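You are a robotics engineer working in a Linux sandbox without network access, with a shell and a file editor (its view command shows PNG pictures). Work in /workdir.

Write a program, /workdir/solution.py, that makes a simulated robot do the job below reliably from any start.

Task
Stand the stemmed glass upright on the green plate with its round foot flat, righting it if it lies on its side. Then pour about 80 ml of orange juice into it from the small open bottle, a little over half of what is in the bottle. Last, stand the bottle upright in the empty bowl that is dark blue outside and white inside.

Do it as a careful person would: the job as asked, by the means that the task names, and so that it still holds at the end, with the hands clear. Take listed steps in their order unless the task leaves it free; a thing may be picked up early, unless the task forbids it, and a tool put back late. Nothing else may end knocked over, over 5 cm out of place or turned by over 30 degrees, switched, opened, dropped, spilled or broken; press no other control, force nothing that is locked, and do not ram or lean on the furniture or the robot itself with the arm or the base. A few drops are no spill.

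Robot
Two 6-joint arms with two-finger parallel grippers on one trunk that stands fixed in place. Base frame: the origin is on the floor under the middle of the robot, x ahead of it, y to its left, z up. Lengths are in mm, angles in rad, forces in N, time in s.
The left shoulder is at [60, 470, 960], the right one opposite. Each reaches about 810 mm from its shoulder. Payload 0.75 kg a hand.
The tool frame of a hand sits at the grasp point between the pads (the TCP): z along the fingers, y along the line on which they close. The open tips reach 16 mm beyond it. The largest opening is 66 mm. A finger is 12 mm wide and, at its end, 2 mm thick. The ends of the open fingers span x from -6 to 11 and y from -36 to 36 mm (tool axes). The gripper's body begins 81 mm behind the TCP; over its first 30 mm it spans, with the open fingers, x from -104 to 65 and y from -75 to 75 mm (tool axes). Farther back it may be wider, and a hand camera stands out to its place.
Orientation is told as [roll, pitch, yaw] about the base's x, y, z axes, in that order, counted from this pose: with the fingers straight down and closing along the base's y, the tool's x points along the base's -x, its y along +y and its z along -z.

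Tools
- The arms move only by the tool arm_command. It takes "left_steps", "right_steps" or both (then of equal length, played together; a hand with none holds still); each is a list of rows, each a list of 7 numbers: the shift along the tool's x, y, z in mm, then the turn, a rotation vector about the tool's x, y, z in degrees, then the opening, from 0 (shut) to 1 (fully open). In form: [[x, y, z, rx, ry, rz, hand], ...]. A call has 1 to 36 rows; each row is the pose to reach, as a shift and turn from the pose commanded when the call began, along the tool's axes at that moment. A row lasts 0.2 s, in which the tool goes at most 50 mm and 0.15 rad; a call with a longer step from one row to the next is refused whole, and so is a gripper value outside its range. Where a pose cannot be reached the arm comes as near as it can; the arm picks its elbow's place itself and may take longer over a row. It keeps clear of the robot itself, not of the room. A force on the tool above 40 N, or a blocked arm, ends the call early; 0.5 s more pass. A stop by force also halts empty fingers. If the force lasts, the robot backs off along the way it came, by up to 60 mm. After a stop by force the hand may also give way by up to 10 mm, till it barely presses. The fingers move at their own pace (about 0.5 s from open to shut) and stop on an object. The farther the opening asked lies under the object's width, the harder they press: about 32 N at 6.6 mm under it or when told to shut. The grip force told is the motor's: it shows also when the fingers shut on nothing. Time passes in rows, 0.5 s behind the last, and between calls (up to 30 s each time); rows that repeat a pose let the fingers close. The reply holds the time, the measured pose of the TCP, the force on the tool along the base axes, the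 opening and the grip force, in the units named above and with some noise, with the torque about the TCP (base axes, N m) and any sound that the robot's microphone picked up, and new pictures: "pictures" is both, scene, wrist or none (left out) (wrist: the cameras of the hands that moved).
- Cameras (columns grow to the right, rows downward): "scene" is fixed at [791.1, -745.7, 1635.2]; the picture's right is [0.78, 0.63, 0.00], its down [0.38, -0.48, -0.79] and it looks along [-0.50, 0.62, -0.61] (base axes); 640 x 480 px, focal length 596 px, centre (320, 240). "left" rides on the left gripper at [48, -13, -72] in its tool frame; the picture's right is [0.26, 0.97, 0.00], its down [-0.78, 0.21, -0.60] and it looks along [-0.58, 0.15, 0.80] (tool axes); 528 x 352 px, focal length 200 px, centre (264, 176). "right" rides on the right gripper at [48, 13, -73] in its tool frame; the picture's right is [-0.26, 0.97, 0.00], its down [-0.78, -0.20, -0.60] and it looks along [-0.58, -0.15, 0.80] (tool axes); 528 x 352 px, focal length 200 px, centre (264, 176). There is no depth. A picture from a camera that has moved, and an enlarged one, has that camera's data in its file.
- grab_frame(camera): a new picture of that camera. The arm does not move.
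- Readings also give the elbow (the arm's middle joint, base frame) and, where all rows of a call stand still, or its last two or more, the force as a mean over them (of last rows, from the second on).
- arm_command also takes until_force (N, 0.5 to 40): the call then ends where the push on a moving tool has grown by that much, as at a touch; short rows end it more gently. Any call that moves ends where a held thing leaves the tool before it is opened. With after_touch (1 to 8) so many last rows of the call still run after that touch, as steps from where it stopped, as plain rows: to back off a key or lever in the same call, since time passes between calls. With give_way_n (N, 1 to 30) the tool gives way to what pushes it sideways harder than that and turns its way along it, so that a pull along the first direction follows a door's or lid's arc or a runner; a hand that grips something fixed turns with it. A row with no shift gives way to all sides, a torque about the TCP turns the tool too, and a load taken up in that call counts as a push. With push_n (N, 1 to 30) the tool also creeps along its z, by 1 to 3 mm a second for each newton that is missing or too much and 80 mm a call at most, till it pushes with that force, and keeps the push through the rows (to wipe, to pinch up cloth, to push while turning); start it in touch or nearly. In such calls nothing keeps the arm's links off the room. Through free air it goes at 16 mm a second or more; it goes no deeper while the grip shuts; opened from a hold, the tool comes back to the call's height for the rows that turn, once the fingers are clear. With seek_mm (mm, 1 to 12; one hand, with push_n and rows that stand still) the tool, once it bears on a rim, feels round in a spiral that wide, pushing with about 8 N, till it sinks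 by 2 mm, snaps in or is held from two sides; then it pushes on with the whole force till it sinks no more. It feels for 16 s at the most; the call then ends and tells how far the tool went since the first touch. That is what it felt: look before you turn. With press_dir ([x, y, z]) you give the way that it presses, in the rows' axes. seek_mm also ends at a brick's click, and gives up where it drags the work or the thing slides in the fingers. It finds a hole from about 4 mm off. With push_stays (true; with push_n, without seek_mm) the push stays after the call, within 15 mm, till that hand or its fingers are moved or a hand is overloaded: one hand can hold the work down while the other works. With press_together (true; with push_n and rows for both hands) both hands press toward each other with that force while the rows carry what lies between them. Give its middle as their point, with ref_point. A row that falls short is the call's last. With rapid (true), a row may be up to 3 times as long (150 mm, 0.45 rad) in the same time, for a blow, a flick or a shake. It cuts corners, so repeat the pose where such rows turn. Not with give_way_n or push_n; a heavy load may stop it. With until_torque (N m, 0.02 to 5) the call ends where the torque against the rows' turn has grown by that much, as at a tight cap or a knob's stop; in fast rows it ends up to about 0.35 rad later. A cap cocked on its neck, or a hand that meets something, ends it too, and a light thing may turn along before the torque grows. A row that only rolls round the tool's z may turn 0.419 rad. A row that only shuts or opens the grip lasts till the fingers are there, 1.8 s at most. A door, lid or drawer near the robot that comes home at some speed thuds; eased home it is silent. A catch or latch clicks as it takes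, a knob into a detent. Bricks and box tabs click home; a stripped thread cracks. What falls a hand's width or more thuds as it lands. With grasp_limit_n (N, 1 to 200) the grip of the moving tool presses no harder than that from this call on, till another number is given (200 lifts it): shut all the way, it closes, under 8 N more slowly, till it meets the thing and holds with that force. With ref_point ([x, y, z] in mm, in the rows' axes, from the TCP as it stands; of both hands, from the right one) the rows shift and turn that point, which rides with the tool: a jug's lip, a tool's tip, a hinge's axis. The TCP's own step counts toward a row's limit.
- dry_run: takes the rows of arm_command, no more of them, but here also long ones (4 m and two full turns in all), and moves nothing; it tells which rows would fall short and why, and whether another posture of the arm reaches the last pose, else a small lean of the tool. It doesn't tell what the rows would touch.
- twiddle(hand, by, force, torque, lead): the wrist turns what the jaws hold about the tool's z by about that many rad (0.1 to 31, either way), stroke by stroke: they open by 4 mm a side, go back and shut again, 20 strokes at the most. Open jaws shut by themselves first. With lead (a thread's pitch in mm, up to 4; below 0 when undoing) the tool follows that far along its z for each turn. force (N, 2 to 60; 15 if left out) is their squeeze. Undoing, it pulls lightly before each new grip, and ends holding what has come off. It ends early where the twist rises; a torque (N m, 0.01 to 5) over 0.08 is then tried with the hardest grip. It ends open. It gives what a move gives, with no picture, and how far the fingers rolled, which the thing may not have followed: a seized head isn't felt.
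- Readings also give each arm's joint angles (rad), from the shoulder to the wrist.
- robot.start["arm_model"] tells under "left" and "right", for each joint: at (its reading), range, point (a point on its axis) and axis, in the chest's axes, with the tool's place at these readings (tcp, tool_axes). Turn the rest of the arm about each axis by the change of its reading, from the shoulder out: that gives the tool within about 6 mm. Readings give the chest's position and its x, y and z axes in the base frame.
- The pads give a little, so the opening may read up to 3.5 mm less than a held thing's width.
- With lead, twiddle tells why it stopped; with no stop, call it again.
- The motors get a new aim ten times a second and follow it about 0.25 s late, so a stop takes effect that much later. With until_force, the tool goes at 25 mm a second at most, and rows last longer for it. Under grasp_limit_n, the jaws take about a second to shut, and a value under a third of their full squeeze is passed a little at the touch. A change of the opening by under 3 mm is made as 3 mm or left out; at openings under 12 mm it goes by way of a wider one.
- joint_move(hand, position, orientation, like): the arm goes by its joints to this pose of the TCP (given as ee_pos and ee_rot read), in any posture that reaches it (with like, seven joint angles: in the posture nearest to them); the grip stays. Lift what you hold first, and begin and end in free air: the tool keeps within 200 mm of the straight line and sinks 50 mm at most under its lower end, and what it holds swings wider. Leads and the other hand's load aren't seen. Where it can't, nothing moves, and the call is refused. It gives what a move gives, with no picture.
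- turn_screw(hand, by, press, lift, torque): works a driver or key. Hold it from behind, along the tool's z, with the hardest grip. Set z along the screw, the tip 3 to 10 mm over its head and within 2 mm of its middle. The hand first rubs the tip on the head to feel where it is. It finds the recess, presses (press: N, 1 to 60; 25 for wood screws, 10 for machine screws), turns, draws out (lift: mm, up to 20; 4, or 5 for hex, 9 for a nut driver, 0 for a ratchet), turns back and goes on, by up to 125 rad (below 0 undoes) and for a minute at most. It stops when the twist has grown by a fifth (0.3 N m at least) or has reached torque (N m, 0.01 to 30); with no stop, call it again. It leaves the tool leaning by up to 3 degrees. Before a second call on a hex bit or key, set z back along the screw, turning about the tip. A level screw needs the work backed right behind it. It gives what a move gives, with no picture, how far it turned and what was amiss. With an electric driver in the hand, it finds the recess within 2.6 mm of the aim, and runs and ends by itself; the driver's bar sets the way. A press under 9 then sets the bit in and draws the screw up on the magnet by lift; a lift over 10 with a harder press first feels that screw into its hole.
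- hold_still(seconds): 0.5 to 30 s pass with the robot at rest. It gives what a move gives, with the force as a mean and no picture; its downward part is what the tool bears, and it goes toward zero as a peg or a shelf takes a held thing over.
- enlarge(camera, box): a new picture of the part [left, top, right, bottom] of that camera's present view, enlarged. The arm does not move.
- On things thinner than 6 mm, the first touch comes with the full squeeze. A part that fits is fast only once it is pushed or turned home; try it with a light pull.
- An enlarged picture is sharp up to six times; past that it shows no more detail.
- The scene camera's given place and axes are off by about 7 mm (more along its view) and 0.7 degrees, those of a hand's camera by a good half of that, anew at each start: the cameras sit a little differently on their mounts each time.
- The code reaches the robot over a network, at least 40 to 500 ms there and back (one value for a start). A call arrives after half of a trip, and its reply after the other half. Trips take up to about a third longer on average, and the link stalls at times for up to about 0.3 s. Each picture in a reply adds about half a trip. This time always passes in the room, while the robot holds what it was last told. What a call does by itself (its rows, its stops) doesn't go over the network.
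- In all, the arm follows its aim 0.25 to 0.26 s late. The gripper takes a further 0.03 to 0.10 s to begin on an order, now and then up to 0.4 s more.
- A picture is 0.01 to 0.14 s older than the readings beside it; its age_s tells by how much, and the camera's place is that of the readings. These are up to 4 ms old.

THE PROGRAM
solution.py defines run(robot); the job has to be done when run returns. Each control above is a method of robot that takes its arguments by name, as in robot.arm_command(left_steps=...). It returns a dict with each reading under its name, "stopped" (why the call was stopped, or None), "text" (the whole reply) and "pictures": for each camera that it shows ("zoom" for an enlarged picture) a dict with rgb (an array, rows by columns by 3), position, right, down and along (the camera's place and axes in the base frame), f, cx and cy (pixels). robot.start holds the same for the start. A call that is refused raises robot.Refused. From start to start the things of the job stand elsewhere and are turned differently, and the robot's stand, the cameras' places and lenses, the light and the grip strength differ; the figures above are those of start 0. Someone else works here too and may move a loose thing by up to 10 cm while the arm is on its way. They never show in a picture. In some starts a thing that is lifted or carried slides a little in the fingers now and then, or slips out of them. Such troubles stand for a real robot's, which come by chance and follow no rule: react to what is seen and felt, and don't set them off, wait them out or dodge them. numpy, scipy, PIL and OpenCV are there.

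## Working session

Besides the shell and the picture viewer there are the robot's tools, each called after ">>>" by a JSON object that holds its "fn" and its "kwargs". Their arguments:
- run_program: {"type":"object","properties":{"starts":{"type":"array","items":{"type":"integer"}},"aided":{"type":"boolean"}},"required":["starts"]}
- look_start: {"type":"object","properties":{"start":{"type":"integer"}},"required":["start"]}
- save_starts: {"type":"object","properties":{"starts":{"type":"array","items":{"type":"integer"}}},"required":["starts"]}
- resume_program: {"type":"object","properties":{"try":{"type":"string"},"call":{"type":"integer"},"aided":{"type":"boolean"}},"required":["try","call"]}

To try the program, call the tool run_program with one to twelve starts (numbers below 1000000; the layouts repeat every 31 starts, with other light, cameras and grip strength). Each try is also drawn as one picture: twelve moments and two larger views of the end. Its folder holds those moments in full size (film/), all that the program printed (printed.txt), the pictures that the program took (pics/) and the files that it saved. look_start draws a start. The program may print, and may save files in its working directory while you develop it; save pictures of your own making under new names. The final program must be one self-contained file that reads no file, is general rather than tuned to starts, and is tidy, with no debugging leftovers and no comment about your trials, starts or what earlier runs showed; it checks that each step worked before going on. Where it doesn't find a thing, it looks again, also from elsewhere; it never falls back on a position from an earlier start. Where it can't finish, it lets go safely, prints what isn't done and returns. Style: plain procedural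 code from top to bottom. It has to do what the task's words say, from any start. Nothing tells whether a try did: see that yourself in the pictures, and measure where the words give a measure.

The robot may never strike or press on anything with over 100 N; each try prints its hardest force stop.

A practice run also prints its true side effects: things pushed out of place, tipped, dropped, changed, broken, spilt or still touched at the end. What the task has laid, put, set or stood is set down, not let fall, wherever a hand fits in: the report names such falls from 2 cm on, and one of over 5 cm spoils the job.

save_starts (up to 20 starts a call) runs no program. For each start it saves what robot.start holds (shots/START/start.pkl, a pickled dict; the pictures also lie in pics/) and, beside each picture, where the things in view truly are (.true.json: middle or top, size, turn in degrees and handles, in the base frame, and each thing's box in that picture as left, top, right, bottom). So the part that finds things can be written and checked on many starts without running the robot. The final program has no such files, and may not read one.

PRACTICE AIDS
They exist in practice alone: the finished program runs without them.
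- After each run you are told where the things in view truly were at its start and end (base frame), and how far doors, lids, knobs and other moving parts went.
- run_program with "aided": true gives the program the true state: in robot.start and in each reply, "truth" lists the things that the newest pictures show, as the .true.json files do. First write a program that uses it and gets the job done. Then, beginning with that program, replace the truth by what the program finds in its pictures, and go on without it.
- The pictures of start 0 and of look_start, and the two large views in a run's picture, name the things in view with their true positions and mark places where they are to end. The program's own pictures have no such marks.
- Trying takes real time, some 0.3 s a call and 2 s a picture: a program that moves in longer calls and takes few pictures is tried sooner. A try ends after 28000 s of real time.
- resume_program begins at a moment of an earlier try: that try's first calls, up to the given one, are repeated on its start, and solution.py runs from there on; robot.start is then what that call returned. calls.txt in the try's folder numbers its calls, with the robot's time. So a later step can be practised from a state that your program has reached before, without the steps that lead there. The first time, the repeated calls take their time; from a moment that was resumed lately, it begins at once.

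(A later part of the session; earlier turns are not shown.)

```bash
cd /workdir && cat src/b_vision.py
```

```text
# ---------------------------------------------------------------- pictures

def axes_of(picture):
    return np.column_stack([picture["right"], picture["down"], picture["along"]])


def camera_of(picture):
    return np.array(picture["position"], float), axes_of(picture)


def seen_from(picture, camera):
    """The same picture with another pose of its camera."""
    return dict(picture, position=camera[0], right=camera[1][:, 0], down=camera[1][:, 1], along=camera[1][:, 2])


def sight_axes(picture, point):
    """The level way along the line of sight to a point, the one across it, and the vertical."""
    return yawed(azimuth_of(point - picture["position"]))


def project(picture, points):
    local = (points - picture["position"]) @ axes_of(picture)
    return local[..., :2] / np.maximum(local[..., 2:], 1.0) * picture["f"] + [picture["cx"] - 0.5, picture["cy"] - 0.5]


def pixels_per_mm(picture, point):
    return picture["f"] / max((point - picture["position"]) @ picture["along"], 1.0)


def in_picture(picture, pixels, margin=2):
    rows, columns = picture["rgb"].shape[:2]
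    return (pixels >= margin).all(-1) & (pixels < [columns - margin, rows - margin]).all(-1)


def sample(image, pixels):
    grid = pixels.reshape(len(pixels), -1, 2).astype(np.float32)
    values = cv2.remap(image, grid, None, cv2.INTER_LINEAR, borderMode=cv2.BORDER_REPLICATE)
    return values.reshape(pixels.shape[:-1] + (-1,))


def log_colours(picture, blur=0.8):
    return np.log(cv2.GaussianBlur(picture["rgb"].astype(np.float32), (0, 0), blur) + 10)


def ramp(values, low, high):
    return np.clip((values - low) / (high - low), 0, 1)


def orangeness(picture):
    """How much each pixel looks like juice. Below the horizon it has to outdo the wooden counter."""
    red, green, blue = cv2.split(log_colours(picture))
    rows, columns = np.indices(red.shape)
    rays = unit(np.dstack([columns - picture["cx"], rows - picture["cy"], np.full(red.shape, picture["f"])]))
    below = ramp(rays @ axes_of(picture)[2], -0.1, -0.3).astype(np.float32)
    hue = ramp(red - green, 0.1 + 0.1 * below, 0.25 + 0.15 * below) * ramp(red - green, 1.25, 1.05)
    return ramp(red - blue, 0.4, 0.65 + 0.95 * below) * hue * ramp(red, 4.15, 4.45)


def greenness(picture):
    red, green, blue = cv2.split(log_colours(picture))
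    return ramp(green - red, -0.12, -0.04) * ramp(2 * green - red - blue, 0.04, 0.14) * ramp(green, 3.7, 4.1)


def whiteness(picture):
    red, green, blue = cv2.split(log_colours(picture))
    return ramp(np.abs(red - blue), 0.6, 0.4) * ramp(2 * green - red - blue, 0.3, 0.2) * ramp(blue, 4.3, 4.8)


# ---------------------------------------------------------------- outlines
# An outline takes the camera's place and the vertical (both in the thing's frame) and the juice
# level. It gives points, their tangents, and how far each point rises with the level.

def ring(radius, height, count):
    a = np.linspace(0, 2 * np.pi, count, endpoint=False)
    out = np.column_stack([np.cos(a), np.sin(a), np.zeros(count)])
    return out * radius + UP * height, np.cross(UP, out), np.zeros(count)


def flanks(eye, low, high, count):
    """The two lines along which a round wall is seen from the side; low and high: radius, height."""
    aside = np.degrees(np.arccos(min(low[0] / max(np.hypot(*eye[:2]), 1e-6), 1.0)))
    points = [heading(azimuth_of(eye) + sign * aside) * radius + UP * z
              for sign in (-1, 1) for radius, z in np.linspace(low, high, count)]
    return np.array(points), np.tile(UP, (2 * count, 1)), np.zeros(2 * count)


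def joined(*parts):
    return tuple(np.concatenate(field) for field in zip(*parts))


def glass_parts(eye):
    foot, base, rim = GLASS_RINGS
    return ring(*foot, 48), flanks(eye, *STEM, 14), ring(*base, 60), joined(ring(*rim, 60), flanks(eye, *GLASS_WALL, 6))


def glass_outline(eye, up, level):
    return joined(*glass_parts(eye))


def juice_section(count):
    a = np.linspace(0, 2 * np.pi, count, endpoint=False)
    ray = np.column_stack([np.cos(a), np.sin(a), np.zeros(count)])
    points = JUICE_HALF_WIDTH * ray / (np.abs(ray) ** JUICE_POWER).sum(1, keepdims=True) ** (1 / JUICE_POWER)
    return points, unit(np.sign(ray) * np.abs(ray) ** (JUICE_POWER - 1))


def bottle_section():
    a, b = BOTTLE_HALF_WIDTH, BOTTLE_HALF_WIDTH - BOTTLE_CHAMFER
    side = np.array([(a, y, 0) for y in np.linspace(-b, b, 12)] + [((a + b) / 2, (a + b) / 2, 0)])
    out = np.array([(1, 0, 0)] * 12 + [unit((1, 1, 0))])
    quarters = [yawed(k * 90).T for k in range(4)]
    return np.vstack([side @ q for q in quarters]), np.vstack([out @ q for q in quarters])


def column(eye, section, normals, low, tops, rises):
    """What shows of an upright column: the near edge of its base, its two flanks, its top edge."""
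    tangents = np.cross(UP, normals)
    floor, top = section + UP * low, section + np.outer(tops, UP)
    facing = ((eye - section) * normals).sum(1) > 0
    on_top = facing | (eye[2] > tops.mean() + 15)
    parts = [(floor[facing], tangents[facing], np.zeros(facing.sum())),
             (top[on_top], unit(np.roll(top, -1, 0) - np.roll(top, 1, 0))[on_top], np.full(on_top.sum(), rises))]
    aside = np.cross(section - eye, eye)[:, 2] / np.linalg.norm((section - eye)[:, :2], axis=1)
    share = np.linspace(0.1, 0.9, 16)
    for i in (aside.argmin(), aside.argmax()):
        parts.append((floor[i] + np.outer(share, top[i] - floor[i]), np.tile(UP, (16, 1)), np.zeros(16)))
    return joined(*parts)


def juice_outline(eye, up, level):
    juice, normals = juice_section(88)
    return column(eye, juice, normals, JUICE_FLOOR, level - juice @ up / up[2], 1.0)


def bottle_outline(eye, up, level):
    """The bottle, about upright, with its juice."""
    wall, normals = bottle_section()
    return joined(column(eye, wall, normals, 1.0, np.full(len(wall), BOTTLE_SHOULDER), 0.0),
                  juice_outline(eye, up, level), ring(*BOTTLE_NECK, 30), ring(*BOTTLE_MOUTH, 30))


def fingers_outline(eye, up, level):
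    """The ends of the open fingers as their hand's camera sees them, in the tool's frame."""
    parts = []
    for corners in (FINGER_END, FINGER_END * [1, -1, 1]):
        for a, b, count in zip(corners, corners[1:], (16, 8, 16)):
            parts.append((np.linspace(a, b, count + 2)[1:-1], np.tile(unit(b - a), (count, 1)), np.zeros(count)))
    return joined(*parts)


def traced(picture, outline, pose, level):
    """An outline as a picture would show it: points (base frame), pixels, normals, rise."""
    position, axes = pose
    points, tangents, rise = outline((picture["position"] - position) @ axes, axes[2], level)
    points = position + points @ axes.T
    pixels = project(picture, points)
    along = project(picture, points + 0.1 * tangents @ axes.T) - pixels
    normals = unit(along[:, ::-1] * [-1, 1] + 1e-9)
    seen = in_picture(picture, pixels)
    return points[seen], pixels[seen], normals[seen], rise[seen], len(seen)


def edge_profiles(image, pixels, normals, reach):
    """The image's values and the strength of edges along an outline, at whole pixels to both sides of it."""
    across = np.arange(-reach - 3, reach + 4)[None, :, None, None] * normals[:, None, None]
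    along = np.arange(-3, 4, 1.5)[None, None, :, None] * (normals[:, ::-1] * [-1, 1])[:, None, None]
    values = sample(image, pixels[:, None, None] + across + along).mean(2)
    energy = (np.diff(values, axis=1) ** 2).mean(2)
    weights = (0.07, 0.17, 0.26, 0.26, 0.17, 0.07)
    return values[:, 3:-3], np.sqrt(sum(w * energy[:, k:k + 2 * reach + 1] for k, w in enumerate(weights)))


def fit_outline(picture, image, outline, pose, spread, reach, level=0.0, faint=0.02):
    """Moves a thing till its outline lies on the image's edges.

    Gives pose, level and the share of the outline that has an edge under it.
    """
    position, axes = pose
    sight = sight_axes(picture, position)
    ways = block_diag(sight, sight, 1)
    weight = ways / (np.array(spread, float) * [1, 1, 1, *np.radians([1, 1, 1]), 1]) ** 2 @ ways.T
    pivot = outline(UP * 1e3 + 500, UP, level)[0].mean(0) * UP
    strayed = np.zeros(7)
    scale = pixels_per_mm(picture, position + axes @ pivot)
    for width in np.geomspace(max(reach * scale, 2.5), 1.5, 14):
        points, pixels, normals, rise, _ = traced(picture, outline, (position, axes), level)
        if len(points) < 12:
            return (position, axes), level, 0.0
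        span = int(2 * width) + 1
        offsets = np.arange(-span, span + 1)
        strength = edge_profiles(image, pixels, normals, span)[1]
        peaks = (strength[:, 1:-1] >= strength[:, :-2]) & (strength[:, 1:-1] > strength[:, 2:])
        merit = np.pad(peaks, ((0, 0), (1, 1))) * strength ** 2 / (strength ** 2 + faint ** 2)
        best = np.clip((merit * np.exp(-0.5 * (offsets / width) ** 2)).argmax(1), 1, 2 * span - 1)
        index = np.arange(len(points))
        before, peak, after = (strength[index, best + k] for k in (-1, 0, 1))
        miss = offsets[best] + np.clip(0.5 * (before - after) / np.minimum(before - 2 * peak + after, -1e-9), -1, 1)
        centre = position + axes @ pivot
        slope = np.column_stack([((project(picture, points + 0.01 * e) - pixels) * normals).sum(1) * 100 for e in np.eye(3)])
        jacobian = np.column_stack([slope, np.cross(points - centre, slope), slope @ axes[:, 2] * rise])
        step = np.zeros(7)
        for softness in (1.0, 0.5, 0.35):
            trust = merit[index, best] / (1 + ((miss - jacobian @ step) / (softness * width + 0.3)) ** 2)
            trust /= (0.5 * width + 0.5) ** 2
            step = np.linalg.solve(jacobian.T * trust @ jacobian + weight, jacobian.T * trust @ miss - weight @ strayed)
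        strayed += step
        axes = turn(step[3:6]) @ axes
        position = centre + step[:3] - axes @ pivot
        level += step[6]
    count = traced(picture, outline, (position, axes), level)[4]
    return (position, axes), level, (merit[index, best] * np.exp(-0.5 * (miss / 1.2) ** 2)).sum() / count


# ---------------------------------------------------------------- finding things

def true_mount(picture, tool):
    """A hand camera's pose on its tool, put right by where it shows the ends of the open fingers."""
    mount = compose(inverse(tool), camera_of(picture))
    red = log_colours(picture)[..., 0]
    darkness = ramp(red - np.percentile(red, 20), 0.7, 0.4).astype(np.float32)
    spread = (4, 4, 4, 0.1, 0.1, 0.1, 1)
    fingers, _, match = fit_outline(seen_from(picture, mount), darkness, fingers_outline, UNMOVED, spread, 8, faint=0.08)
    return compose(inverse(fingers), mount) if match > 0.55 else mount


def edge_directions(picture, blur):
    """Per pixel, the direction across the edges near it, as a vector at the doubled angle.

    What a pixel shares with its wider surroundings, such as the grain of wood, is taken out.
    """
    image = log_colours(picture)
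    image -= cv2.GaussianBlur(image, (0, 0), 3)
    gx, gy = (cv2.Sobel(image, cv2.CV_32F, a, 1 - a, scale=1 / 8) for a in (1, 0))
    xx, yy, xy = (cv2.GaussianBlur(v.mean(2), (0, 0), 1.2) for v in (gx * gx, gy * gy, gx * gy))
    field = np.dstack([xx - yy, 2 * xy]) / (xx + yy + 3 * np.median(xx + yy))[..., None]
    return cv2.GaussianBlur(field, (0, 0), blur) - cv2.GaussianBlur(field, (0, 0), 4 * blur)


def offsets_within(radius, step, lifts=(0,)):
    steps = np.arange(-(radius // step), radius // step + 1) * step
    return np.array([(x, y, z) for x in steps for y in steps for z in lifts if np.hypot(x, y) <= radius])


def sample_shifted(picture, image, points, offsets):
    """An image's values at points (base frame), for each of many offsets of them."""
    camera = axes_of(picture)
    local = ((points - picture["position"]) @ camera).astype(np.float32) + (offsets @ camera).astype(np.float32)[:, None]
    pixels = local[..., :2] / np.maximum(local[..., 2:], 1) * np.float32(picture["f"])
    pixels += np.float32([picture["cx"] - 0.5, picture["cy"] - 0.5])
    return np.concatenate([cv2.remap(image, pixels[i:i + 30000], None, cv2.INTER_LINEAR) for i in range(0, len(pixels), 30000)])


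def likeliest(guesses, offsets, grain, score, count):
    """Of all guesses (pose, level) at all offsets, those that score best and differ from each other."""
    found = []
    for pose, level in guesses:
        scores = score(pose, level)
        for _ in range(max(2, count // len(guesses))):
            best = scores.argmax()
            found.append((scores[best], (pose[0] + offsets[best], pose[1]), level))
            scores[np.linalg.norm(offsets - offsets[best], axis=1) < 3 * grain] = -np.inf
    return [f[1:] for f in sorted(found, key=lambda f: -f[0])[:count]]


def edge_agreement(picture, field, outline, pose, level, offsets):
    """How well the picture's edges run along an outline, at each offset."""
    points, tangents, _ = outline((picture["position"] - pose[0]) @ pose[1], pose[1][2], level)
    points, tangents = pose[0] + points[::2] @ pose[1].T, tangents[::2] @ pose[1].T
    along = project(picture, points + 0.1 * tangents) - project(picture, points)
    doubled = 2 * np.arctan2(along[:, 0], -along[:, 1])
    values = sample_shifted(picture, field, points, offsets)
    return (values[..., 0] @ np.cos(doubled) + values[..., 1] @ np.sin(doubled)) / len(points)


def glass_match(picture, image, pose):
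    """How clearly the glass shows at a pose, by its three weakest parts.

    Its edges stand out from what lies beside them, and it looks much the same on both their sides.
    """
    matches = []
    for part in glass_parts((picture["position"] - pose[0]) @ pose[1]):
        _, pixels, normals, _, count = traced(picture, lambda *_: part, pose, 0)
        if len(pixels) == 0:
            matches.append(0.0)
            continue
        values, strength = edge_profiles(image, pixels, normals, 14)
        beside = (strength[:, :10] + strength[:, -10:]).mean(1) / 2 + 0.005
        step = np.sqrt(((values[:, 7:11] - values[:, -11:-7]).mean(1) ** 2).mean(1))
        standing_out = np.clip(np.log(strength[:, 13:16].max(1) / beside + 1e-6) / 0.8, -0.25, 1)
        matches.append((standing_out * ramp(step, 0.4, 0.2)).sum() / count)
    return np.mean(sorted(matches)[:3])


def search_glass(picture, guesses, offsets, grain, spread):
    """Pose, level and match of the glass's best fit, among guesses laid at all offsets."""
    field = edge_directions(picture, max(grain / 2 * pixels_per_mm(picture, guesses[0][0][0]), 0.8))
    starts = likeliest(guesses, offsets, grain, lambda p, l: edge_agreement(picture, field, glass_outline, p, l, offsets), 16)
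    image = log_colours(picture)
    poses = [fit_outline(picture, image, glass_outline, pose, spread, grain)[0] for pose, _ in starts]
    return max(((pose, 0.0, glass_match(picture, image, pose)) for pose in poses), key=lambda fit: fit[2])


def juice_contrast(picture, colour, pose, level, offsets, margin):
    """How much more orange it is within the juice's silhouette than around it, at each offset."""
    section = juice_section(40)[0]
    body = pose[0] + np.vstack([section + UP * JUICE_FLOOR, section + UP * level]) @ pose[1].T
    hull = body[cv2.convexHull(project(picture, body).astype(np.float32), returnPoints=False)[:, 0]]
    hull = np.vstack([hull, hull[:1]])
    way = np.concatenate([[0], np.cumsum(np.linalg.norm(np.diff(project(picture, hull), axis=0), axis=1))])
    edge = np.column_stack([np.interp(np.linspace(0, way[-1], 48, endpoint=False), way, c) for c in hull.T])
    outward = unit(np.cross(np.roll(edge, -1, 0) - np.roll(edge, 1, 0), edge - picture["position"]))
    outward *= np.sign(((edge - edge.mean(0)) * outward).sum())
    inside = np.vstack([edge - margin * outward, (edge[::4] + edge.mean(0)) / 2])
    means = [sample_shifted(picture, colour, points, offsets).mean(1) for points in (inside, edge + margin * outward)]
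    return means[0] - means[1]


def search_bottle(picture, guesses, offsets, grain, spread):
    """Pose, level and match of the bottle's best fit, among guesses laid at all offsets.

    From below, the juice alone shows well, against the walls. From above, all edges count.
    """
    (base, _), level = guesses[0]
    blur = max(grain / 2 * pixels_per_mm(picture, base), 0.8)
    colour, field = orangeness(picture), edge_directions(picture, blur)
    blurred = cv2.GaussianBlur(colour, (0, 0), blur)
    from_below = picture["position"][2] < base[2] + level
    outline, image, faint = (juice_outline, colour, 0.1) if from_below else (bottle_outline, log_colours(picture), 0.03)

    def score(pose, level):
        edges = 0 if from_below else edge_agreement(picture, field, outline, pose, level, offsets)
        return juice_contrast(picture, blurred, pose, level, offsets, grain) + 1.5 * edges

    fits = []
    for pose, level in likeliest(guesses, offsets, grain, score, 10):
        pose, level, match = fit_outline(picture, image, outline, pose, spread, grain, level, faint)
        fits.append((pose, level, match + juice_contrast(picture, colour, pose, level, np.zeros((1, 3)), 3)[0] / 2))
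    return max(fits, key=lambda fit: fit[2])


def juice_level(picture, bottle):
    """The level of the juice in a bottle that is seen from close by and from below, against the room."""
    section, normals = juice_section(88)
    eye = (picture["position"] - bottle[0]) @ bottle[1]
    near = section[normals @ unit(eye * [1, 1, 0]) > 0.85]
    levels = np.arange(8, BOTTLE_SHOULDER, 0.1)
    up = bottle[1][2]
    points = near + (levels[:, None] - near @ up / up[2])[..., None] * UP
    colours = sample(log_colours(picture), project(picture, bottle[0] + points @ bottle[1].T))
    tint = np.median(colours[..., 0] - colours[..., 2], axis=1)
    return levels[np.cumsum(ramp(tint, 0.5, 0.9) - 0.5).argmax()]


def dish_contrast(picture, colour, radius, centres):
    """How much more of a colour there is in a level disc than around it, for each of many centres."""
    inside = np.vstack([ring(radius * share, 0, count)[0] for share, count in ((0.25, 6), (0.55, 12), (0.85, 18))])
    means = [sample_shifted(picture, colour, centres[0] + points, centres - centres[0]).mean(1)
             for points in (inside, ring(radius * 1.25, 0, 24)[0])]
    return means[0] - means[1]


def find_dish(picture, dish, around, within, slack):
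    """Pose of the plate or the bowl within some mm of a place, or None. slack: the camera's error in degrees."""
    def outline(*_):
        return ring(*dish.rim, 120)

    (radius, height), colour, image = dish.rim, dish.colour(picture), log_colours(picture)
    standing = (np.array([around[0], around[1], COUNTER]), np.eye(3))
    wide, near = offsets_within(within, radius / 8), offsets_within(36, 4, range(-24, 25, 8))
    spots = likeliest([(standing, 0)], wide, radius / 3, lambda p, _: dish_contrast(picture, colour, radius, p[0] + UP * height + wide), 4)
    best, most = None, 0.0
    for spot, _ in spots:
        if dish_contrast(picture, colour, radius, spot[0][None] + UP * height)[0] < 0.2:
            continue
        field = edge_directions(picture, max(2 * pixels_per_mm(picture, spot[0]), 0.8))
        starts = likeliest([(spot, 0)], near, 4, lambda p, l: edge_agreement(picture, field, outline, p, l, near), 4)
        for start, reach in [(spot, 18)] + [(start, 6) for start, _ in starts]:
            pose, _, match = fit_outline(picture, image, outline, start, (25, 25, 20, slack, slack, 1, 1), reach, faint=0.05)
            contrast = dish_contrast(picture, colour, radius, pose[0][None] + pose[1][:, 2] * height)[0]
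            if contrast > 0.2 and match > 0.45 and contrast * match ** 3 > most:
                best, most = pose, contrast * match ** 3
    return best


# The dishes: their colour inside, radius and height of the rim, height of the floor.
PLATE = SimpleNamespace(name="plate", colour=greenness, rim=(100.0, 19.0), floor=6.0)
BOWL = SimpleNamespace(name="bowl", colour=whiteness, rim=(75.0, 67.0), floor=8.0)

# What is carried: its width in the fingers, its search, the least match of a fit that is believed,
# and what a camera tells of it from afar.
GLASS = SimpleNamespace(name="glass", height=GLASS_HEIGHT, width=2 * STEM[0][0],
                        search=search_glass, match=0.14, from_afar=ANY_POSE)
BOTTLE = SimpleNamespace(name="bottle", height=BOTTLE_HEIGHT, width=2 * BOTTLE_HALF_WIDTH,
                         search=search_bottle, match=0.42, from_afar=SIDE_ON)
```

```bash
cd /workdir && cat src/c_motion.py
```

```text
# ---------------------------------------------------------------- the arms

class Trouble(Exception):
    """A step did not work."""


def hand_axes(azimuth, dip):
    """Axes of a hand whose fingers point to an azimuth and dip below the level."""
    return Rotation.from_euler("ZY", [azimuth, dip - 90], degrees=True).as_matrix() @ FINGERS_DOWN


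def bearing(hand, position):
    return azimuth_of(position - SHOULDERS[hand])


def facing(hand, position, dip):
    """The pose at a position in which the fingers point away from the shoulder."""
    return np.array(position, float), hand_axes(bearing(hand, position), dip)


def in_arm_plane(hand, pose):
    """The pose turned so that the fingers point away from the shoulder; the wrist can't lock there."""
    return pose[0], yawed(bearing(hand, pose[0]) - azimuth_of(pose[1][:, 2])) @ pose[1]


def drawn_back(pose, distance):
    return pose[0] - pose[1][:, 2] * distance, pose[1]


def raised(pose, height):
    return pose[0] + UP * height, pose[1]


def posture(hand, pose):
    """The seven joint angles for a pose, with the forearm rolled least, or None if out of reach."""
    wrist = drawn_back(pose, HAND_LENGTH)[0] - SHOULDERS[hand]
    span, upper, crook = np.linalg.norm(wrist), np.hypot(*UPPER_ARM), np.arctan2(*UPPER_ARM)
    if not 110 < span < upper + FOREARM - 4:
        return None
    waist = np.arctan2(wrist[1], wrist[0])
    shoulder = np.arccos(wrist[2] / span) - np.arccos((upper ** 2 + span ** 2 - FOREARM ** 2) / (2 * upper * span)) - crook
    elbow = np.pi - np.arccos((upper ** 2 + FOREARM ** 2 - span ** 2) / (2 * upper * FOREARM)) + crook
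    forearm = turn(UP * waist) @ turn([0, shoulder + elbow - np.pi / 2, 0])
    rest = forearm.T @ pose[1] @ FINGERS_DOWN @ turn([0, np.pi / 2, 0])
    side = -1.0 if rest[2, 0] > 0 else 1.0
    roll, bend = np.arctan2(side * rest[1, 0], -side * rest[2, 0]), side * np.arccos(np.clip(rest[0, 0], -1, 1))
    rest = (turn([roll, 0, 0]) @ turn([0, bend, 0])).T @ rest
    if not (-1.75 < shoulder < 1.17 and elbow < 3.0 and -1.75 < bend < 2.12):
        return None
    mirror = -1.0 if hand == "left" else 1.0
    return np.array([mirror * waist, shoulder, 0, elbow, mirror * roll, bend, mirror * np.arctan2(rest[2, 1], rest[1, 1])])


def first_in_reach(hand, ways):
    """The first of several ways, each a list of poses, that the arm can take whole."""
    for way in ways:
        if all(posture(hand, pose) is not None for pose in way):
            return way
    raise Trouble(f"a place lies beyond the {hand} arm's reach")


def hand_pose(reading, hand):
    axes = Rotation.from_euler("xyz", reading[hand + "_ee_rot"]).as_matrix() @ FINGERS_DOWN
    return np.array(reading[hand + "_ee_pos"], float), axes


def grip_width(rig, hand):
    return rig.reading[hand + "_grip_width"]


def take_reply(rig, hand, reply, aim):
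    """Notes a move's readings and the pose that the arm now aims at."""
    rig.reading, rig.trim[hand], rig.unrest = reply, UNMOVED, max(rig.unrest, 0.7)
    failure = reply["stopped"] or ("out of reach" in reply["text"] and "out of reach")
    rig.aim[hand] = hand_pose(reply, hand) if failure else aim
    if failure:
        raise Trouble(f"the {hand} arm did not get through: {failure}")
    if hand == rig.holder and grip_width(rig, hand) < 2.5:
        raise Trouble(f"the {rig.thing.name} has slipped out")


def follow(rig, hand, poses):
    """Moves a hand through poses, one every 0.2 s."""
    for first in range(0, len(poses), 36):
        part = poses[first:first + 36]
        steps = [compose(inverse(rig.aim[hand]), pose) for pose in part]
        rows = [[*map(float, shift), *map(float, np.degrees(turn_of(axes))), rig.opening[hand]] for shift, axes in steps]
        take_reply(rig, hand, rig.robot.arm_command(**{hand + "_steps": rows}), part[-1])


def eased(rows):
    """Shares of a way that starts and ends gently and is nowhere faster than that many even rows."""
    count = max(int(np.ceil(rows * np.pi / 2)), 1)
    return [*(0.5 - 0.5 * np.cos(np.pi * np.arange(1, count + 1) / count)), 1.0]


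def glide(rig, hand, pose, speed=160.0):
    """Moves the hand's aim along a straight line to a pose."""
    position, axes = rig.aim[hand]
    shift, twist = pose[0] - position, turn_of(pose[1] @ axes.T)
    shares = eased(5 * max(np.linalg.norm(shift), 300 * np.linalg.norm(twist)) / speed)
    follow(rig, hand, [(position + shift * share, turn(twist * share) @ axes) for share in shares])


def aim_for(rig, hand, pose):
    """The aim that brings the hand's reading to a pose, if it goes on trailing its aim as now.

    It leads by no more than sag and friction explain, so that the hand can't press hard on what it meets.
    """
    position, axes = hand_pose(rig.reading, hand)
    lead = np.clip(rig.aim[hand][0] - position, [-8, -8, 0], [8, 8, 36])
    twist = turn_of(axes.T @ rig.aim[hand][1])
    return pose[0] + lead, pose[1] @ turn(twist * min(1, 0.07 / (np.linalg.norm(twist) + 1e-9)))


def settle(rig, hand, pose, speed=80.0, plane=False, rounds=5):
    """Brings the hand's reading to a pose against the joints' friction, most exactly sideways."""
    for _ in range(rounds):
        shift, axes = compose(inverse(hand_pose(rig.reading, hand)), pose)
        if abs(shift[1]) < 1.5 and np.linalg.norm(shift) < 3.5 and np.linalg.norm(turn_of(axes)) < 0.025:
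            return
        aim = aim_for(rig, hand, pose)
        glide(rig, hand, in_arm_plane(hand, aim) if plane else aim, speed)


def travel(rig, hand, pose):
    """Takes a hand through free air to a pose: by its joints or, where it can't, along a straight line."""
    joints = posture(hand, first_in_reach(hand, [[pose]])[0])
    angles = Rotation.from_matrix(pose[1] @ FINGERS_DOWN).as_euler("xyz")
    try:
        reply = rig.robot.joint_move(hand=hand, position=pose[0].tolist(), orientation=angles.tolist(), like=joints.tolist())
    except rig.robot.Refused:
        return glide(rig, hand, pose)
    rig.unrest = 2.5
    take_reply(rig, hand, reply, pose)


def touch_down(rig, hand, height):
    """Lowers a hand in small steps till what it holds bears on something, at about a height of the hand.

    The touch shows in that the hand stays behind its aim. Friction does the same until it has begun to sink.
    """
    stalled, sinking = 0.0, False
    for _ in range(24):
        before = hand_pose(rig.reading, hand)[0][2]
        glide(rig, hand, raised(rig.aim[hand], -3))
        sunk = before - hand_pose(rig.reading, hand)[0][2]
        stalled, sinking = (0.0, True) if sunk > 2 else (stalled + 3 - sunk, sinking)
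        if stalled >= (27 if not sinking else 4.5 if before < height + 6 else 11):
            return
    raise Trouble("nothing was felt under the thing in the hand")


def rest(rig, hand):
    travel(rig, hand, facing(hand, *RESTING[hand]))


def set_grip(rig, hand, opening):
    rig.opening[hand] = opening
    follow(rig, hand, [rig.aim[hand]] * 4)


def come_to_rest(rig):
    """Waits while the soft arms creep after a move, which their readings don't show."""
    if rig.unrest:
        rig.reading, rig.unrest = rig.robot.hold_still(seconds=rig.unrest), 0.0


def look(rig, camera, middle, radius):
    """A new picture, enlarged to what lies within a radius of a point. The arms first come to rest."""
    view = rig.robot.start["pictures"][camera]
    if camera != "scene":
        come_to_rest(rig)
        view = seen_from(view, compose(rig.trim[camera], compose(hand_pose(rig.reading, camera), rig.mount[camera])))
    circle = ring(radius, 0, 16)[0]
    corners = project(view, middle + np.vstack([np.roll(circle, k, axis=1) for k in range(3)]))
    size = np.array(view["rgb"].shape[1::-1])
    low = np.clip(corners.min(0), 0, size - 60)
    high = np.clip(corners.max(0), low + 60, size)
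    picture = rig.robot.enlarge(camera=camera, box=[*map(int, low), *map(int, high)])["pictures"]["zoom"]
    return seen_from(picture, camera_of(view))
```

```bash
cd /workdir && cat src/d_task.py
```

```text
# ---------------------------------------------------------------- looking

def look_at(rig, camera, thing, pose, margin):
    return look(rig, camera, pose[0] + pose[1][:, 2] * thing.height / 2, 0.58 * thing.height + margin)


def see_thing(rig, camera, thing, pose, within, slack=0, spread=ANY_POSE):
    """The pose of the glass or the bottle, which is within some mm of a pose and some degrees of its lean."""
    picture = look_at(rig, camera, thing, pose, within)
    grain = max(within / 12, 2.0)
    offsets = offsets_within(within, grain, np.arange(-within, within + 1, grain))
    middle = UP * thing.height / 2
    leans = np.unique(offsets_within(slack, 6) * (np.array(spread[3:6]) > FIXED), axis=0)
    turns = [turn(np.radians(lean) @ sight_axes(picture, pose[0]).T @ pose[1]) for lean in leans]
    guesses = [(compose(pose, (middle - axes @ middle, axes)), rig.level) for axes in turns]
    pose, _, match = thing.search(picture, guesses, offsets, grain, spread)
    if match < thing.match:
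        raise Trouble(f"the {thing.name} is not where it was")
    return pose


def on_counter(position):
    return np.array([position[0], position[1], COUNTER])


def see_dish(rig, hand, dish):
    """Notes and gives the place of the plate or the bowl. As it stands level, it puts the hand's camera right."""
    place = rig.place[dish.name]
    for within in (50, 170):
        pose = find_dish(look(rig, hand, place + UP * dish.rim[1], dish.rim[0] + within), dish, place, within, 5)
        if pose is not None:
            level = (on_counter(pose[0]), swing(pose[1][:, 2], UP) @ pose[1])
            rig.trim[hand] = compose(compose(level, inverse(pose)), rig.trim[hand])
            rig.place[dish.name] = level[0]
            return level[0]
    raise Trouble(f"the {dish.name} is not where it was")


def watch(rig, hand, place, nearest=220, height=245):
    """Puts a hand where its camera has a clear view of a place on the counter and of what is over it."""
    back = heading(bearing(hand, place))
    ways = ([facing(hand, place - back * d + UP * height, 30 + 5500 / d)] for d in range(nearest, 560, 20))
    travel(rig, hand, first_in_reach(hand, ways)[0])


def survey(rig, find, name):
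    """Seeks a thing all over the counter: by the scene camera, then by the hands' cameras."""
    found = find("scene", look(rig, "scene", *WORKSPACE))
    for hand, y in (("left", 100), ("right", -200), ("left", 350), ("right", -450)):
        if found is None and hand != rig.holder:
            watch(rig, hand, np.array([500, y, COUNTER]))
            found = find(hand, look(rig, hand, *WORKSPACE))
            rest(rig, hand)
    if found is None:
        raise Trouble(f"the {name} was not found")
    return found


def seek_dish(rig, dish):
    """Notes and gives the place of the plate or the bowl, roughly."""
    def find(camera, picture):
        return find_dish(picture, dish, *WORKSPACE, 2 if camera == "scene" else 5)
    rig.place[dish.name] = on_counter(survey(rig, find, dish.name)[0])
    return rig.place[dish.name]


def bottle_standing(rig, camera, place, within, levels):
    """Pose, level and match of the bottle, standing on the counter or in a dish within some mm of a place."""
    guesses = [((on_counter(place), yawed(a)), level) for a in range(0, 90, 15) for level in levels]
    picture = look_at(rig, camera, BOTTLE, guesses[0][0], within)
    spread = (20, 20, 15, 3, FIXED if camera == "scene" else 3, 8, 5)
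    return search_bottle(picture, guesses, offsets_within(within, 4, range(-24, 25, 8)), 4, spread)


def seek_bottle(rig):
    """The pose of the standing bottle and the level of its juice, both roughly."""
    def find(camera, picture):
        colour, offsets = orangeness(picture), offsets_within(WORKSPACE[1], 6)
        guess = ((WORKSPACE[0], np.eye(3)), rig.level or 60)
        for (place, _), _ in likeliest([guess], offsets, 15, lambda p, l: juice_contrast(picture, colour, p, l, offsets, 6), 4):
            bottle, level, match = bottle_standing(rig, camera, place, 30, [rig.level] if rig.level else range(45, 90, 10))
            if match > BOTTLE.match + 0.1:
                return bottle, level
    return survey(rig, find, "bottle")


def seek_glass(rig):
    """The pose of the glass, roughly. It is faint, so it is sought patch by patch, beginning beside the plate."""
    turns = [np.eye(3)] + [yawed(a) @ turn([0, np.radians(81), 0]) for a in range(0, 360, 10)]
    offsets = offsets_within(130, 4, (-14, 0, 14))
    for camera in ("scene", "right"):
        for patch in sorted(offsets_within(350, 170), key=np.linalg.norm):
            middle = rig.place["plate"] + patch + [0, -150, 52]
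            if camera == "right":
                view = drawn_back((middle - [0, 60, 0], hand_axes(90, 92)), 190)
                if posture("right", view) is None:
                    continue
                travel(rig, "right", view)
            guesses = [((middle - axes[:, 2] * GLASS_HEIGHT / 2 + UP * 28 * axes[2, 2] ** 2, axes), 0) for axes in turns]
            glass, _, match = search_glass(look(rig, camera, middle, 190), guesses, offsets, 4, (20, 20, 20, 5, 5, 5, 1))
            if match > GLASS.match + 0.04:
                return glass
    raise Trouble("the glass was not found")


# ---------------------------------------------------------------- holding

def take(rig, hand, thing, pose, grasp_on, stops, spread=ANY_POSE):
    """Leads the open fingers round a thing by sight, shuts them, and gives its pose in the hand.

    grasp_on gives the grasp for a pose of the thing. The hand looks from two distances before the
    grasp, and goes on from the second only when it stands truly in line.
    """
    grasp = grasp_on(pose)
    for distance, within in ((stops[0], 36), (stops[1], 20), *[(stops[1], 14)] * 3):
        stop = drawn_back(grasp, distance)
        if within > 14:
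            glide(rig, hand, stop, 130)
        settle(rig, hand, stop, rounds=1 if distance == stops[0] else 3)
        pose = see_thing(rig, hand, thing, pose, within, 0, spread)
        position, axes = grasp_on(pose)
        grasp = position, (axes if distance == stops[0] or np.linalg.norm(turn_of(axes.T @ grasp[1])) > 0.1 else grasp[1])
        miss = compose(inverse(hand_pose(rig.reading, hand)), drawn_back(grasp, stops[1]))[0]
        if abs(miss[1]) < 4 and np.linalg.norm(miss) < 9:
            break
    else:
        raise Trouble(f"the fingers did not get in line with the {thing.name}")
    settle(rig, hand, grasp, 60)
    held = compose(inverse(hand_pose(rig.reading, hand)), pose)
    set_grip(rig, hand, 0.0)
    if abs(grip_width(rig, hand) - thing.width) > 4.5:
        raise Trouble(f"the fingers did not close on the {thing.name} as they should")
    return between_pads(held)


def between_pads(held):
    """A thing's pose in the hand as the shut fingers leave it: in their middle and square to their pads."""
    dip, grip = angle(held[1][:, 2], UP) - 90, grip_height(held)
    axes = hand_axes(0, dip).T
    return (held[0] + held[1][:, 2] * grip) * [1, 0, 1] - axes[:, 2] * grip, axes


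def held_pose(rig):
    return compose(hand_pose(rig.reading, rig.holder), rig.held)


def grip_height(held):
    """How far up a thing the fingers hold it."""
    return -held[0] @ held[1][:, 2]


def lift(rig, hand, thing, held, height):
    """Lifts what has just been grasped, and notes where it was taken from."""
    rig.holder, rig.thing, rig.held = hand, thing, held
    rig.taken_from = hand_pose(rig.reading, hand)
    glide(rig, hand, raised(rig.aim[hand], height), 110)


def withdraw(rig, hand):
    """Opens a hand without letting it sink, draws it back along its fingers and takes it clear of the counter."""
    if hand == rig.holder:
        rig.holder = None
    rig.opening[hand] = 1.0
    follow(rig, hand, [raised(rig.aim[hand], 8)] * 5)
    for distance in (120, 90, 60):
        pose = raised(drawn_back(rig.aim[hand], distance), 0.15 * distance)
        if posture(hand, pose) is not None:
            glide(rig, hand, pose, 90)
            break
    rest(rig, hand)


def steer(rig, dish, offset, stages, axis=UP):
    """Steers the held thing by the other hand's camera, which watches it and a dish.

    The thing's base is to come to an offset from the dish's middle and its axis along the given
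    one. The stages are heights over that goal, each with the error that may be left there. Gives
    the hand's pose at the goal.
    """
    hand, watcher = rig.holder, OTHER[rig.holder]
    held, within, slack, stage = rig.held, 60, 12, 0
    for attempt in range(10):
        expected = rig.place[dish.name]
        place = see_dish(rig, watcher, dish)
        if level_distance(place, expected) > (60 if attempt == 0 else 12):
            raise Trouble(f"the {dish.name} has been moved")
        now = hand_pose(rig.reading, hand)
        thing = see_thing(rig, watcher, rig.thing, compose(now, held), within, slack, rig.thing.from_afar)
        held, within, slack = compose(inverse(now), thing), 24, 6
        righting = swing(thing[1][:, 2], axis)
        goal = in_arm_plane(hand, (place + offset + righting @ (now[0] - thing[0]), righting @ now[1]))
        height, error = stages[stage]
        miss = thing[0] - place - offset - UP * height
        if np.hypot(*miss[:2]) < error and abs(miss[2]) < error + 3 and angle(thing[1][:, 2], axis) < 4.5:
            stage += 1
        if stage == len(stages):
            return goal
        settle(rig, hand, raised(goal, stages[stage][0]), plane=True, rounds=4)
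    raise Trouble(f"the {rig.thing.name} did not come to its place by the {dish.name}")


def stand_in(rig, dish, lean=0.0):
    """Stands the held thing in the middle of a dish.

    If it has to come down leaning away from the hand, by lean rad, it is then rocked back onto its foot.
    """
    hand, ahead = rig.holder, heading(bearing(rig.holder, rig.place[dish.name]))
    edge = GLASS_RINGS[0][0] * np.sin(lean)
    stages = ((dish.rim[1] + 10, 9), (0.47 * dish.rim[1], 5))
    goal = steer(rig, dish, UP * (dish.floor + edge), stages, UP * np.cos(lean) + ahead * np.sin(lean))
    settle(rig, hand, raised(goal, 9), 50, plane=True, rounds=2)
    touch_down(rig, hand, goal[0][2])
    if edge > 2:
        glide(rig, hand, (rig.aim[hand][0] - ahead * grip_height(rig.held) * np.sin(lean) - UP * edge, rig.aim[hand][1]), 20)
    withdraw(rig, hand)


# ---------------------------------------------------------------- the glass

def glass_approach(glass):
    """The grasp on the stem, and the pose from which the hand looks at it first."""
    axis = glass[1][:, 2]
    stem = glass[0] + axis * GLASS_GRIP
    if angle(axis, UP) < 30:
        grasps = [facing("right", stem, GLASS_DIP)]
    else:
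        axes = hand_axes(azimuth_of(axis), angle(axis, UP) + GLASS_DIP)
        grasps = [(stem, turn(axis * np.radians(lean)) @ axes) for lean in (0, 12, -12, 24, -24, 36, -36)]
    ways = ([pose, drawn_back(pose, back), raised(pose, 150)] for back in (140, 100) for pose in grasps)
    return first_in_reach("right", ways)[:2]


def pick_glass(rig):
    """Takes the glass by its stem with the right hand and lifts it."""
    glass = seek_glass(rig)
    travel(rig, "right", glass_approach(glass)[1])
    glass = see_thing(rig, "right", GLASS, glass, 60, 9)
    lift(rig, "right", GLASS, take(rig, "right", GLASS, glass, lambda g: glass_approach(g)[0], (70, 25)), 140)


def glass_on_plate(rig):
    """Whether the left camera sees the glass standing flat on the plate's floor."""
    plate = see_dish(rig, "left", PLATE)
    try:
        glass = see_thing(rig, "left", GLASS, (plate + UP * PLATE.floor, np.eye(3)), 16)
    except Trouble:
        return False
    return level_distance(glass[0], plate) < 14 and angle(glass[1][:, 2], UP) < 4


def stand_glass(rig):
    """Takes the glass by its stem, rights it and stands it in the middle of the plate."""
    watch(rig, "left", seek_dish(rig, PLATE))
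    plate = see_dish(rig, "left", PLATE)
    if rig.holder is None or rig.thing is BOTTLE:
        if rig.thing is not None and glass_on_plate(rig):
            return rest(rig, "left")
        if rig.holder is not None:
            put_back(rig)
            watch(rig, "left", plate)
        pick_glass(rig)
    over = plate + UP * (PLATE.floor + GLASS_GRIP + 85)
    if angle(held_pose(rig)[1][:, 2], UP) > 45:
        glide(rig, "right", facing("right", over + UP * 30, 70))
    travel(rig, "right", facing("right", over, GLASS_DIP))
    axis = see_thing(rig, "left", GLASS, held_pose(rig), 60, 19)[1][:, 2] @ hand_pose(rig.reading, "right")[1]
    rig.held = compose((np.zeros(3), swing(rig.held[1][:, 2], axis)), rig.held)
    dip = angle(axis, UP) - 90
    settle(rig, "right", facing("right", over - UP * 25, max(dip, LEAST_DIP)), plane=True, rounds=1)
    stand_in(rig, PLATE, np.radians(max(LEAST_DIP - dip, 0)))
    if not glass_on_plate(rig):
        raise Trouble("the glass does not stand flat on the plate")
    rest(rig, "left")


# ---------------------------------------------------------------- the bottle

def squared(bottle, azimuth):
    """The same pose of the square bottle, with its x axis as near to an azimuth as can be."""
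    return bottle[0], bottle[1] @ yawed(90 * round((azimuth - azimuth_of(bottle[1][:, 0])) / 90))


def bottle_grasp(bottle, height, dip):
    return compose(bottle, (UP * height, hand_axes(0, dip)))


def carrying_dip(place):
    """The steepest dip with which the left hand can lift the bottle out of the bowl at a place."""
    over = on_counter(place) + UP * (BOWL.rim[1] + CARRY_GRIP + 70)
    dips = [dip for dip in np.arange(CARRY_DIP, 30, -5) if posture("left", facing("left", over, dip)) is not None]
    if not dips:
        raise Trouble("a place lies beyond the left arm's reach")
    return dips[0]


def take_bottle(rig, hand, bottle, height, dip, spread=ANY_POSE):
    return take(rig, hand, BOTTLE, bottle, lambda pose: bottle_grasp(pose, height, dip), (85, 46), spread)


def pick_bottle(rig):
    """Takes the standing bottle with the left hand, high up by two faces, and lifts it."""
    bottle, level = seek_bottle(rig)
    bottle, dip = squared(bottle, bearing("left", bottle[0])), carrying_dip(bottle[0])
    rig.level = rig.level or level
    rig.full = rig.full or level
    travel(rig, "left", drawn_back(bottle_grasp(bottle, CARRY_GRIP + 20, dip + 8), 130))
    found, _, match = bottle_standing(rig, "left", bottle[0], 70, [rig.level])
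    if match < BOTTLE.match + 0.1:
        raise Trouble("the bottle is not where it was")
    lift(rig, "left", BOTTLE, take_bottle(rig, "left", squared(found, azimuth_of(bottle[1][:, 0])), CARRY_GRIP, dip), 160)


def hand_over(rig):
    """Passes the bottle to the right hand, which takes it low by the two free faces.

    Notes where each of the two arms reads the bottle to be.
    """
    travel(rig, "left", compose((HANDOVER, yawed(HANDOVER_AZIMUTHS["left"])), inverse(rig.held)))
    bottle = squared(held_pose(rig), HANDOVER_AZIMUTHS["right"])
    travel(rig, "right", drawn_back(bottle_grasp(bottle, POUR_GRIP, POUR_DIP), 130))
    held = take_bottle(rig, "right", see_thing(rig, "right", BOTTLE, bottle, 72, 6), POUR_GRIP, POUR_DIP)
    rig.meeting["left"] = squared(held_pose(rig), HANDOVER_AZIMUTHS["right"])
    rig.holder, rig.held = "right", held
    rig.meeting["right"] = held_pose(rig)
    withdraw(rig, "left")


def hand_back(rig, dip):
    """Passes the bottle back to the left hand, where the two arms have met before."""
    pose = compose(rig.meeting["right"], inverse(rig.held))
    travel(rig, "right", raised(pose, 25))
    settle(rig, "right", pose)
    bottle = compose(rig.meeting["left"], compose(inverse(rig.meeting["right"]), held_pose(rig)))
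    bottle = squared(bottle, HANDOVER_AZIMUTHS["left"])
    travel(rig, "left", drawn_back(bottle_grasp(bottle, CARRY_GRIP, dip), 130))
    rig.held = take_bottle(rig, "left", bottle, CARRY_GRIP, dip, SHIFT_ONLY)
    rig.holder = "left"
    withdraw(rig, "right")


def put_back(rig):
    """Sets down what a hand holds where it was taken from."""
    rest(rig, OTHER[rig.holder])
    if rig.holder == "right" and rig.thing is BOTTLE:
        hand_back(rig, carrying_dip(rig.taken_from[0]))
    travel(rig, rig.holder, raised(rig.taken_from, 150))
    glide(rig, rig.holder, raised(rig.taken_from, 30), 100)
    touch_down(rig, rig.holder, rig.taken_from[0][2])
    withdraw(rig, rig.holder)


# ---------------------------------------------------------------- pouring

def measure_juice(rig, level_known=False):
    """Looks at the bottle in the right hand: notes how it lies there and the level of its juice."""
    picture = look_at(rig, "right", BOTTLE, held_pose(rig), 20)
    bottle = held_pose(rig)
    guess = (bottle, rig.level if level_known else juice_level(picture, bottle))
    spread = (6, 1, 6, 1, 2, 1, FIXED if level_known else 5)
    bottle, level, match = search_bottle(picture, [guess], offsets_within(8, 2, range(-16, 17, 2)), 2, spread)
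    if match < BOTTLE.match + 0.2:
        raise Trouble("the bottle is not seen in the hand")
    rig.held = between_pads(compose(inverse(hand_pose(rig.reading, "right")), bottle))
    rig.level = min(level, rig.level)


def poured(rig):
    return (rig.full - rig.level) * ML_PER_MM


def pouring_place(rig):
    """Where the upright bottle's base has to be, from the plate's middle, for a roll of the hand to tip it over the glass."""
    plate, grip = rig.place["plate"], grip_height(rig.held)
    aside = POUR_ASIDE + POUR_GRIP - grip
    ahead = -0.85 * (BOTTLE_HEIGHT - grip) * rig.held[1][2, 2]
    azimuth = bearing("right", plate) + np.degrees(np.arcsin(aside / level_distance(plate, SHOULDERS["right"])))
    return yawed(azimuth) @ [ahead, aside, PLATE.floor + GLASS_HEIGHT + POUR_ABOVE - grip]


def tilt_for(rig, millilitres):
    """The bottle's tilt at which some more of its juice runs out."""
    return np.interp(rig.level - millilitres / ML_PER_MM, *SPILLING)


def roll(rig):
    """How far the right hand is read to be rolled over, in degrees."""
    axes = hand_pose(rig.reading, "right")[1]
    return np.degrees(np.arctan2(axes[2, 1], -axes[2, 0]))


def tip(rig, tilt):
    """Rolls the bottle over to a tilt, slowly at the last, lets it run out, and rights it again."""
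    upright = rig.aim["right"]
    for goal, speed in ((min(tilt - 5, tilt_for(rig, 0) - 12), 160), (tilt, 18)):
        glide(rig, "right", (upright[0], rig.aim["right"][1] @ yawed(goal - roll(rig))), speed)
    rig.robot.hold_still(seconds=3)
    glide(rig, "right", upright)


def pour(rig):
    """Pours in small helpings. After each, the level tells how far the bottle truly leant."""
    base = rig.place["plate"] + pouring_place(rig) + UP * 90
    travel(rig, "right", in_arm_plane("right", compose((base, yawed(bearing("right", base))), inverse(rig.held))))
    watch(rig, "left", on_counter(base), 220, 295)
    if not glass_on_plate(rig):
        rig.step = 0
        raise Trouble("the glass no longer stands on the plate")
    measure_juice(rig, level_known=not rig.tipped)
    tilt, stages = tilt_for(rig, 0), ((45, 15), (0, 7))
    for _ in range(10):
        steer(rig, PLATE, pouring_place(rig), stages)
        rig.tipped = True
        tip(rig, tilt)
        measure_juice(rig)
        missing = WANTED_ML - poured(rig)
        if missing < 3:
            rest(rig, "left")
            return glide(rig, "right", raised(rig.aim["right"], 70), 80)
        tilt, stages = tilt + tilt_for(rig, min(missing, 0.65 * missing + 5)) - tilt_for(rig, 0), ((0, 11),)
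    raise Trouble("the juice does not run as it should")


def serve_juice(rig):
    if rig.holder is None:
        pick_bottle(rig)
    if rig.holder == "left":
        hand_over(rig)
    pour(rig)


def stand_bottle(rig):
    """Stands the bottle in the middle of the bowl with the left hand."""
    if rig.holder is None:
        pick_bottle(rig)
    bowl = seek_dish(rig, BOWL)
    dip = carrying_dip(bowl)
    if rig.holder == "right":
        hand_back(rig, dip)
    travel(rig, "left", facing("left", bowl + UP * (BOWL.rim[1] + 60 + CARRY_GRIP), dip))
    watch(rig, "right", bowl)
    stand_in(rig, BOWL)
    bowl = see_dish(rig, "right", BOWL)
    guesses = [((bowl + UP * BOWL.floor, yawed(a)), rig.level) for a in range(0, 90, 15)]
    picture = look_at(rig, "right", BOTTLE, guesses[0][0], 30)
    bottle, _, match = search_bottle(picture, guesses, offsets_within(30, 3), 3, (20, 20, FIXED, 4, FIXED, 8, 3))
    if match < BOTTLE.match or level_distance(bottle[0], bowl) > 20 or angle(bottle[1][:, 2], UP) > 8:
        raise Trouble("the bottle does not stand upright in the bowl")
    rest(rig, "right")


# ---------------------------------------------------------------- the job

def recover(rig):
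    """After a trouble: notes a lost thing and takes the hands away, a held thing raised and the bottle upright."""
    rig.reading = rig.robot.hold_still(seconds=1)
    if rig.holder is not None and grip_width(rig, rig.holder) < 2.5:
        rig.holder = None
    for hand in sorted(HANDS, key=lambda hand: hand == rig.holder):
        try:
            if hand != rig.holder:
                withdraw(rig, hand)
            else:
                position, axes = rig.aim[hand]
                righting = swing(held_pose(rig)[1][:, 2], UP) if rig.thing is BOTTLE else np.eye(3)
                glide(rig, hand, (position + UP * np.clip(COUNTER + 250 - position[2], 0, 150), righting @ axes), 120)
                rest(rig, hand)
        except Trouble as trouble:
            print(f"While drawing back, {trouble}.")


def run(robot):
    rig = SimpleNamespace(robot=robot, reading=robot.start, aim={}, opening={}, mount={}, trim={},
                          unrest=0.0, holder=None, thing=None, held=None, taken_from=None, meeting={},
                          step=0, place={}, level=0.0, full=0.0, tipped=False)
    for hand in HANDS:
        rig.aim[hand], rig.opening[hand], rig.trim[hand] = hand_pose(robot.start, hand), 1.0, UNMOVED
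        rig.mount[hand] = true_mount(robot.start["pictures"][hand], rig.aim[hand])
    steps = ((stand_glass, "standing the glass on the plate"), (serve_juice, "pouring the juice"),
             (stand_bottle, "standing the bottle in the bowl"))
    for _ in range(TRIES):
        try:
            while rig.step < len(steps):
                steps[rig.step][0](rig)
                rig.step += 1
            print(f"Done: the glass stands on the plate with about {poured(rig):.0f} ml in it, the bottle in the bowl.")
            return
        except Trouble as trouble:
            print(f"While {steps[rig.step][1]}: {trouble}.")
            recover(rig)
    try:
        if rig.holder is not None:
            put_back(rig)
    except Trouble as trouble:
        print(f"The {rig.thing.name} could not be put back: {trouble}.")
    print(f"Not done: {', '.join(name for _, name in steps[rig.step:])}. About {poured(rig):.0f} ml are poured.")
```

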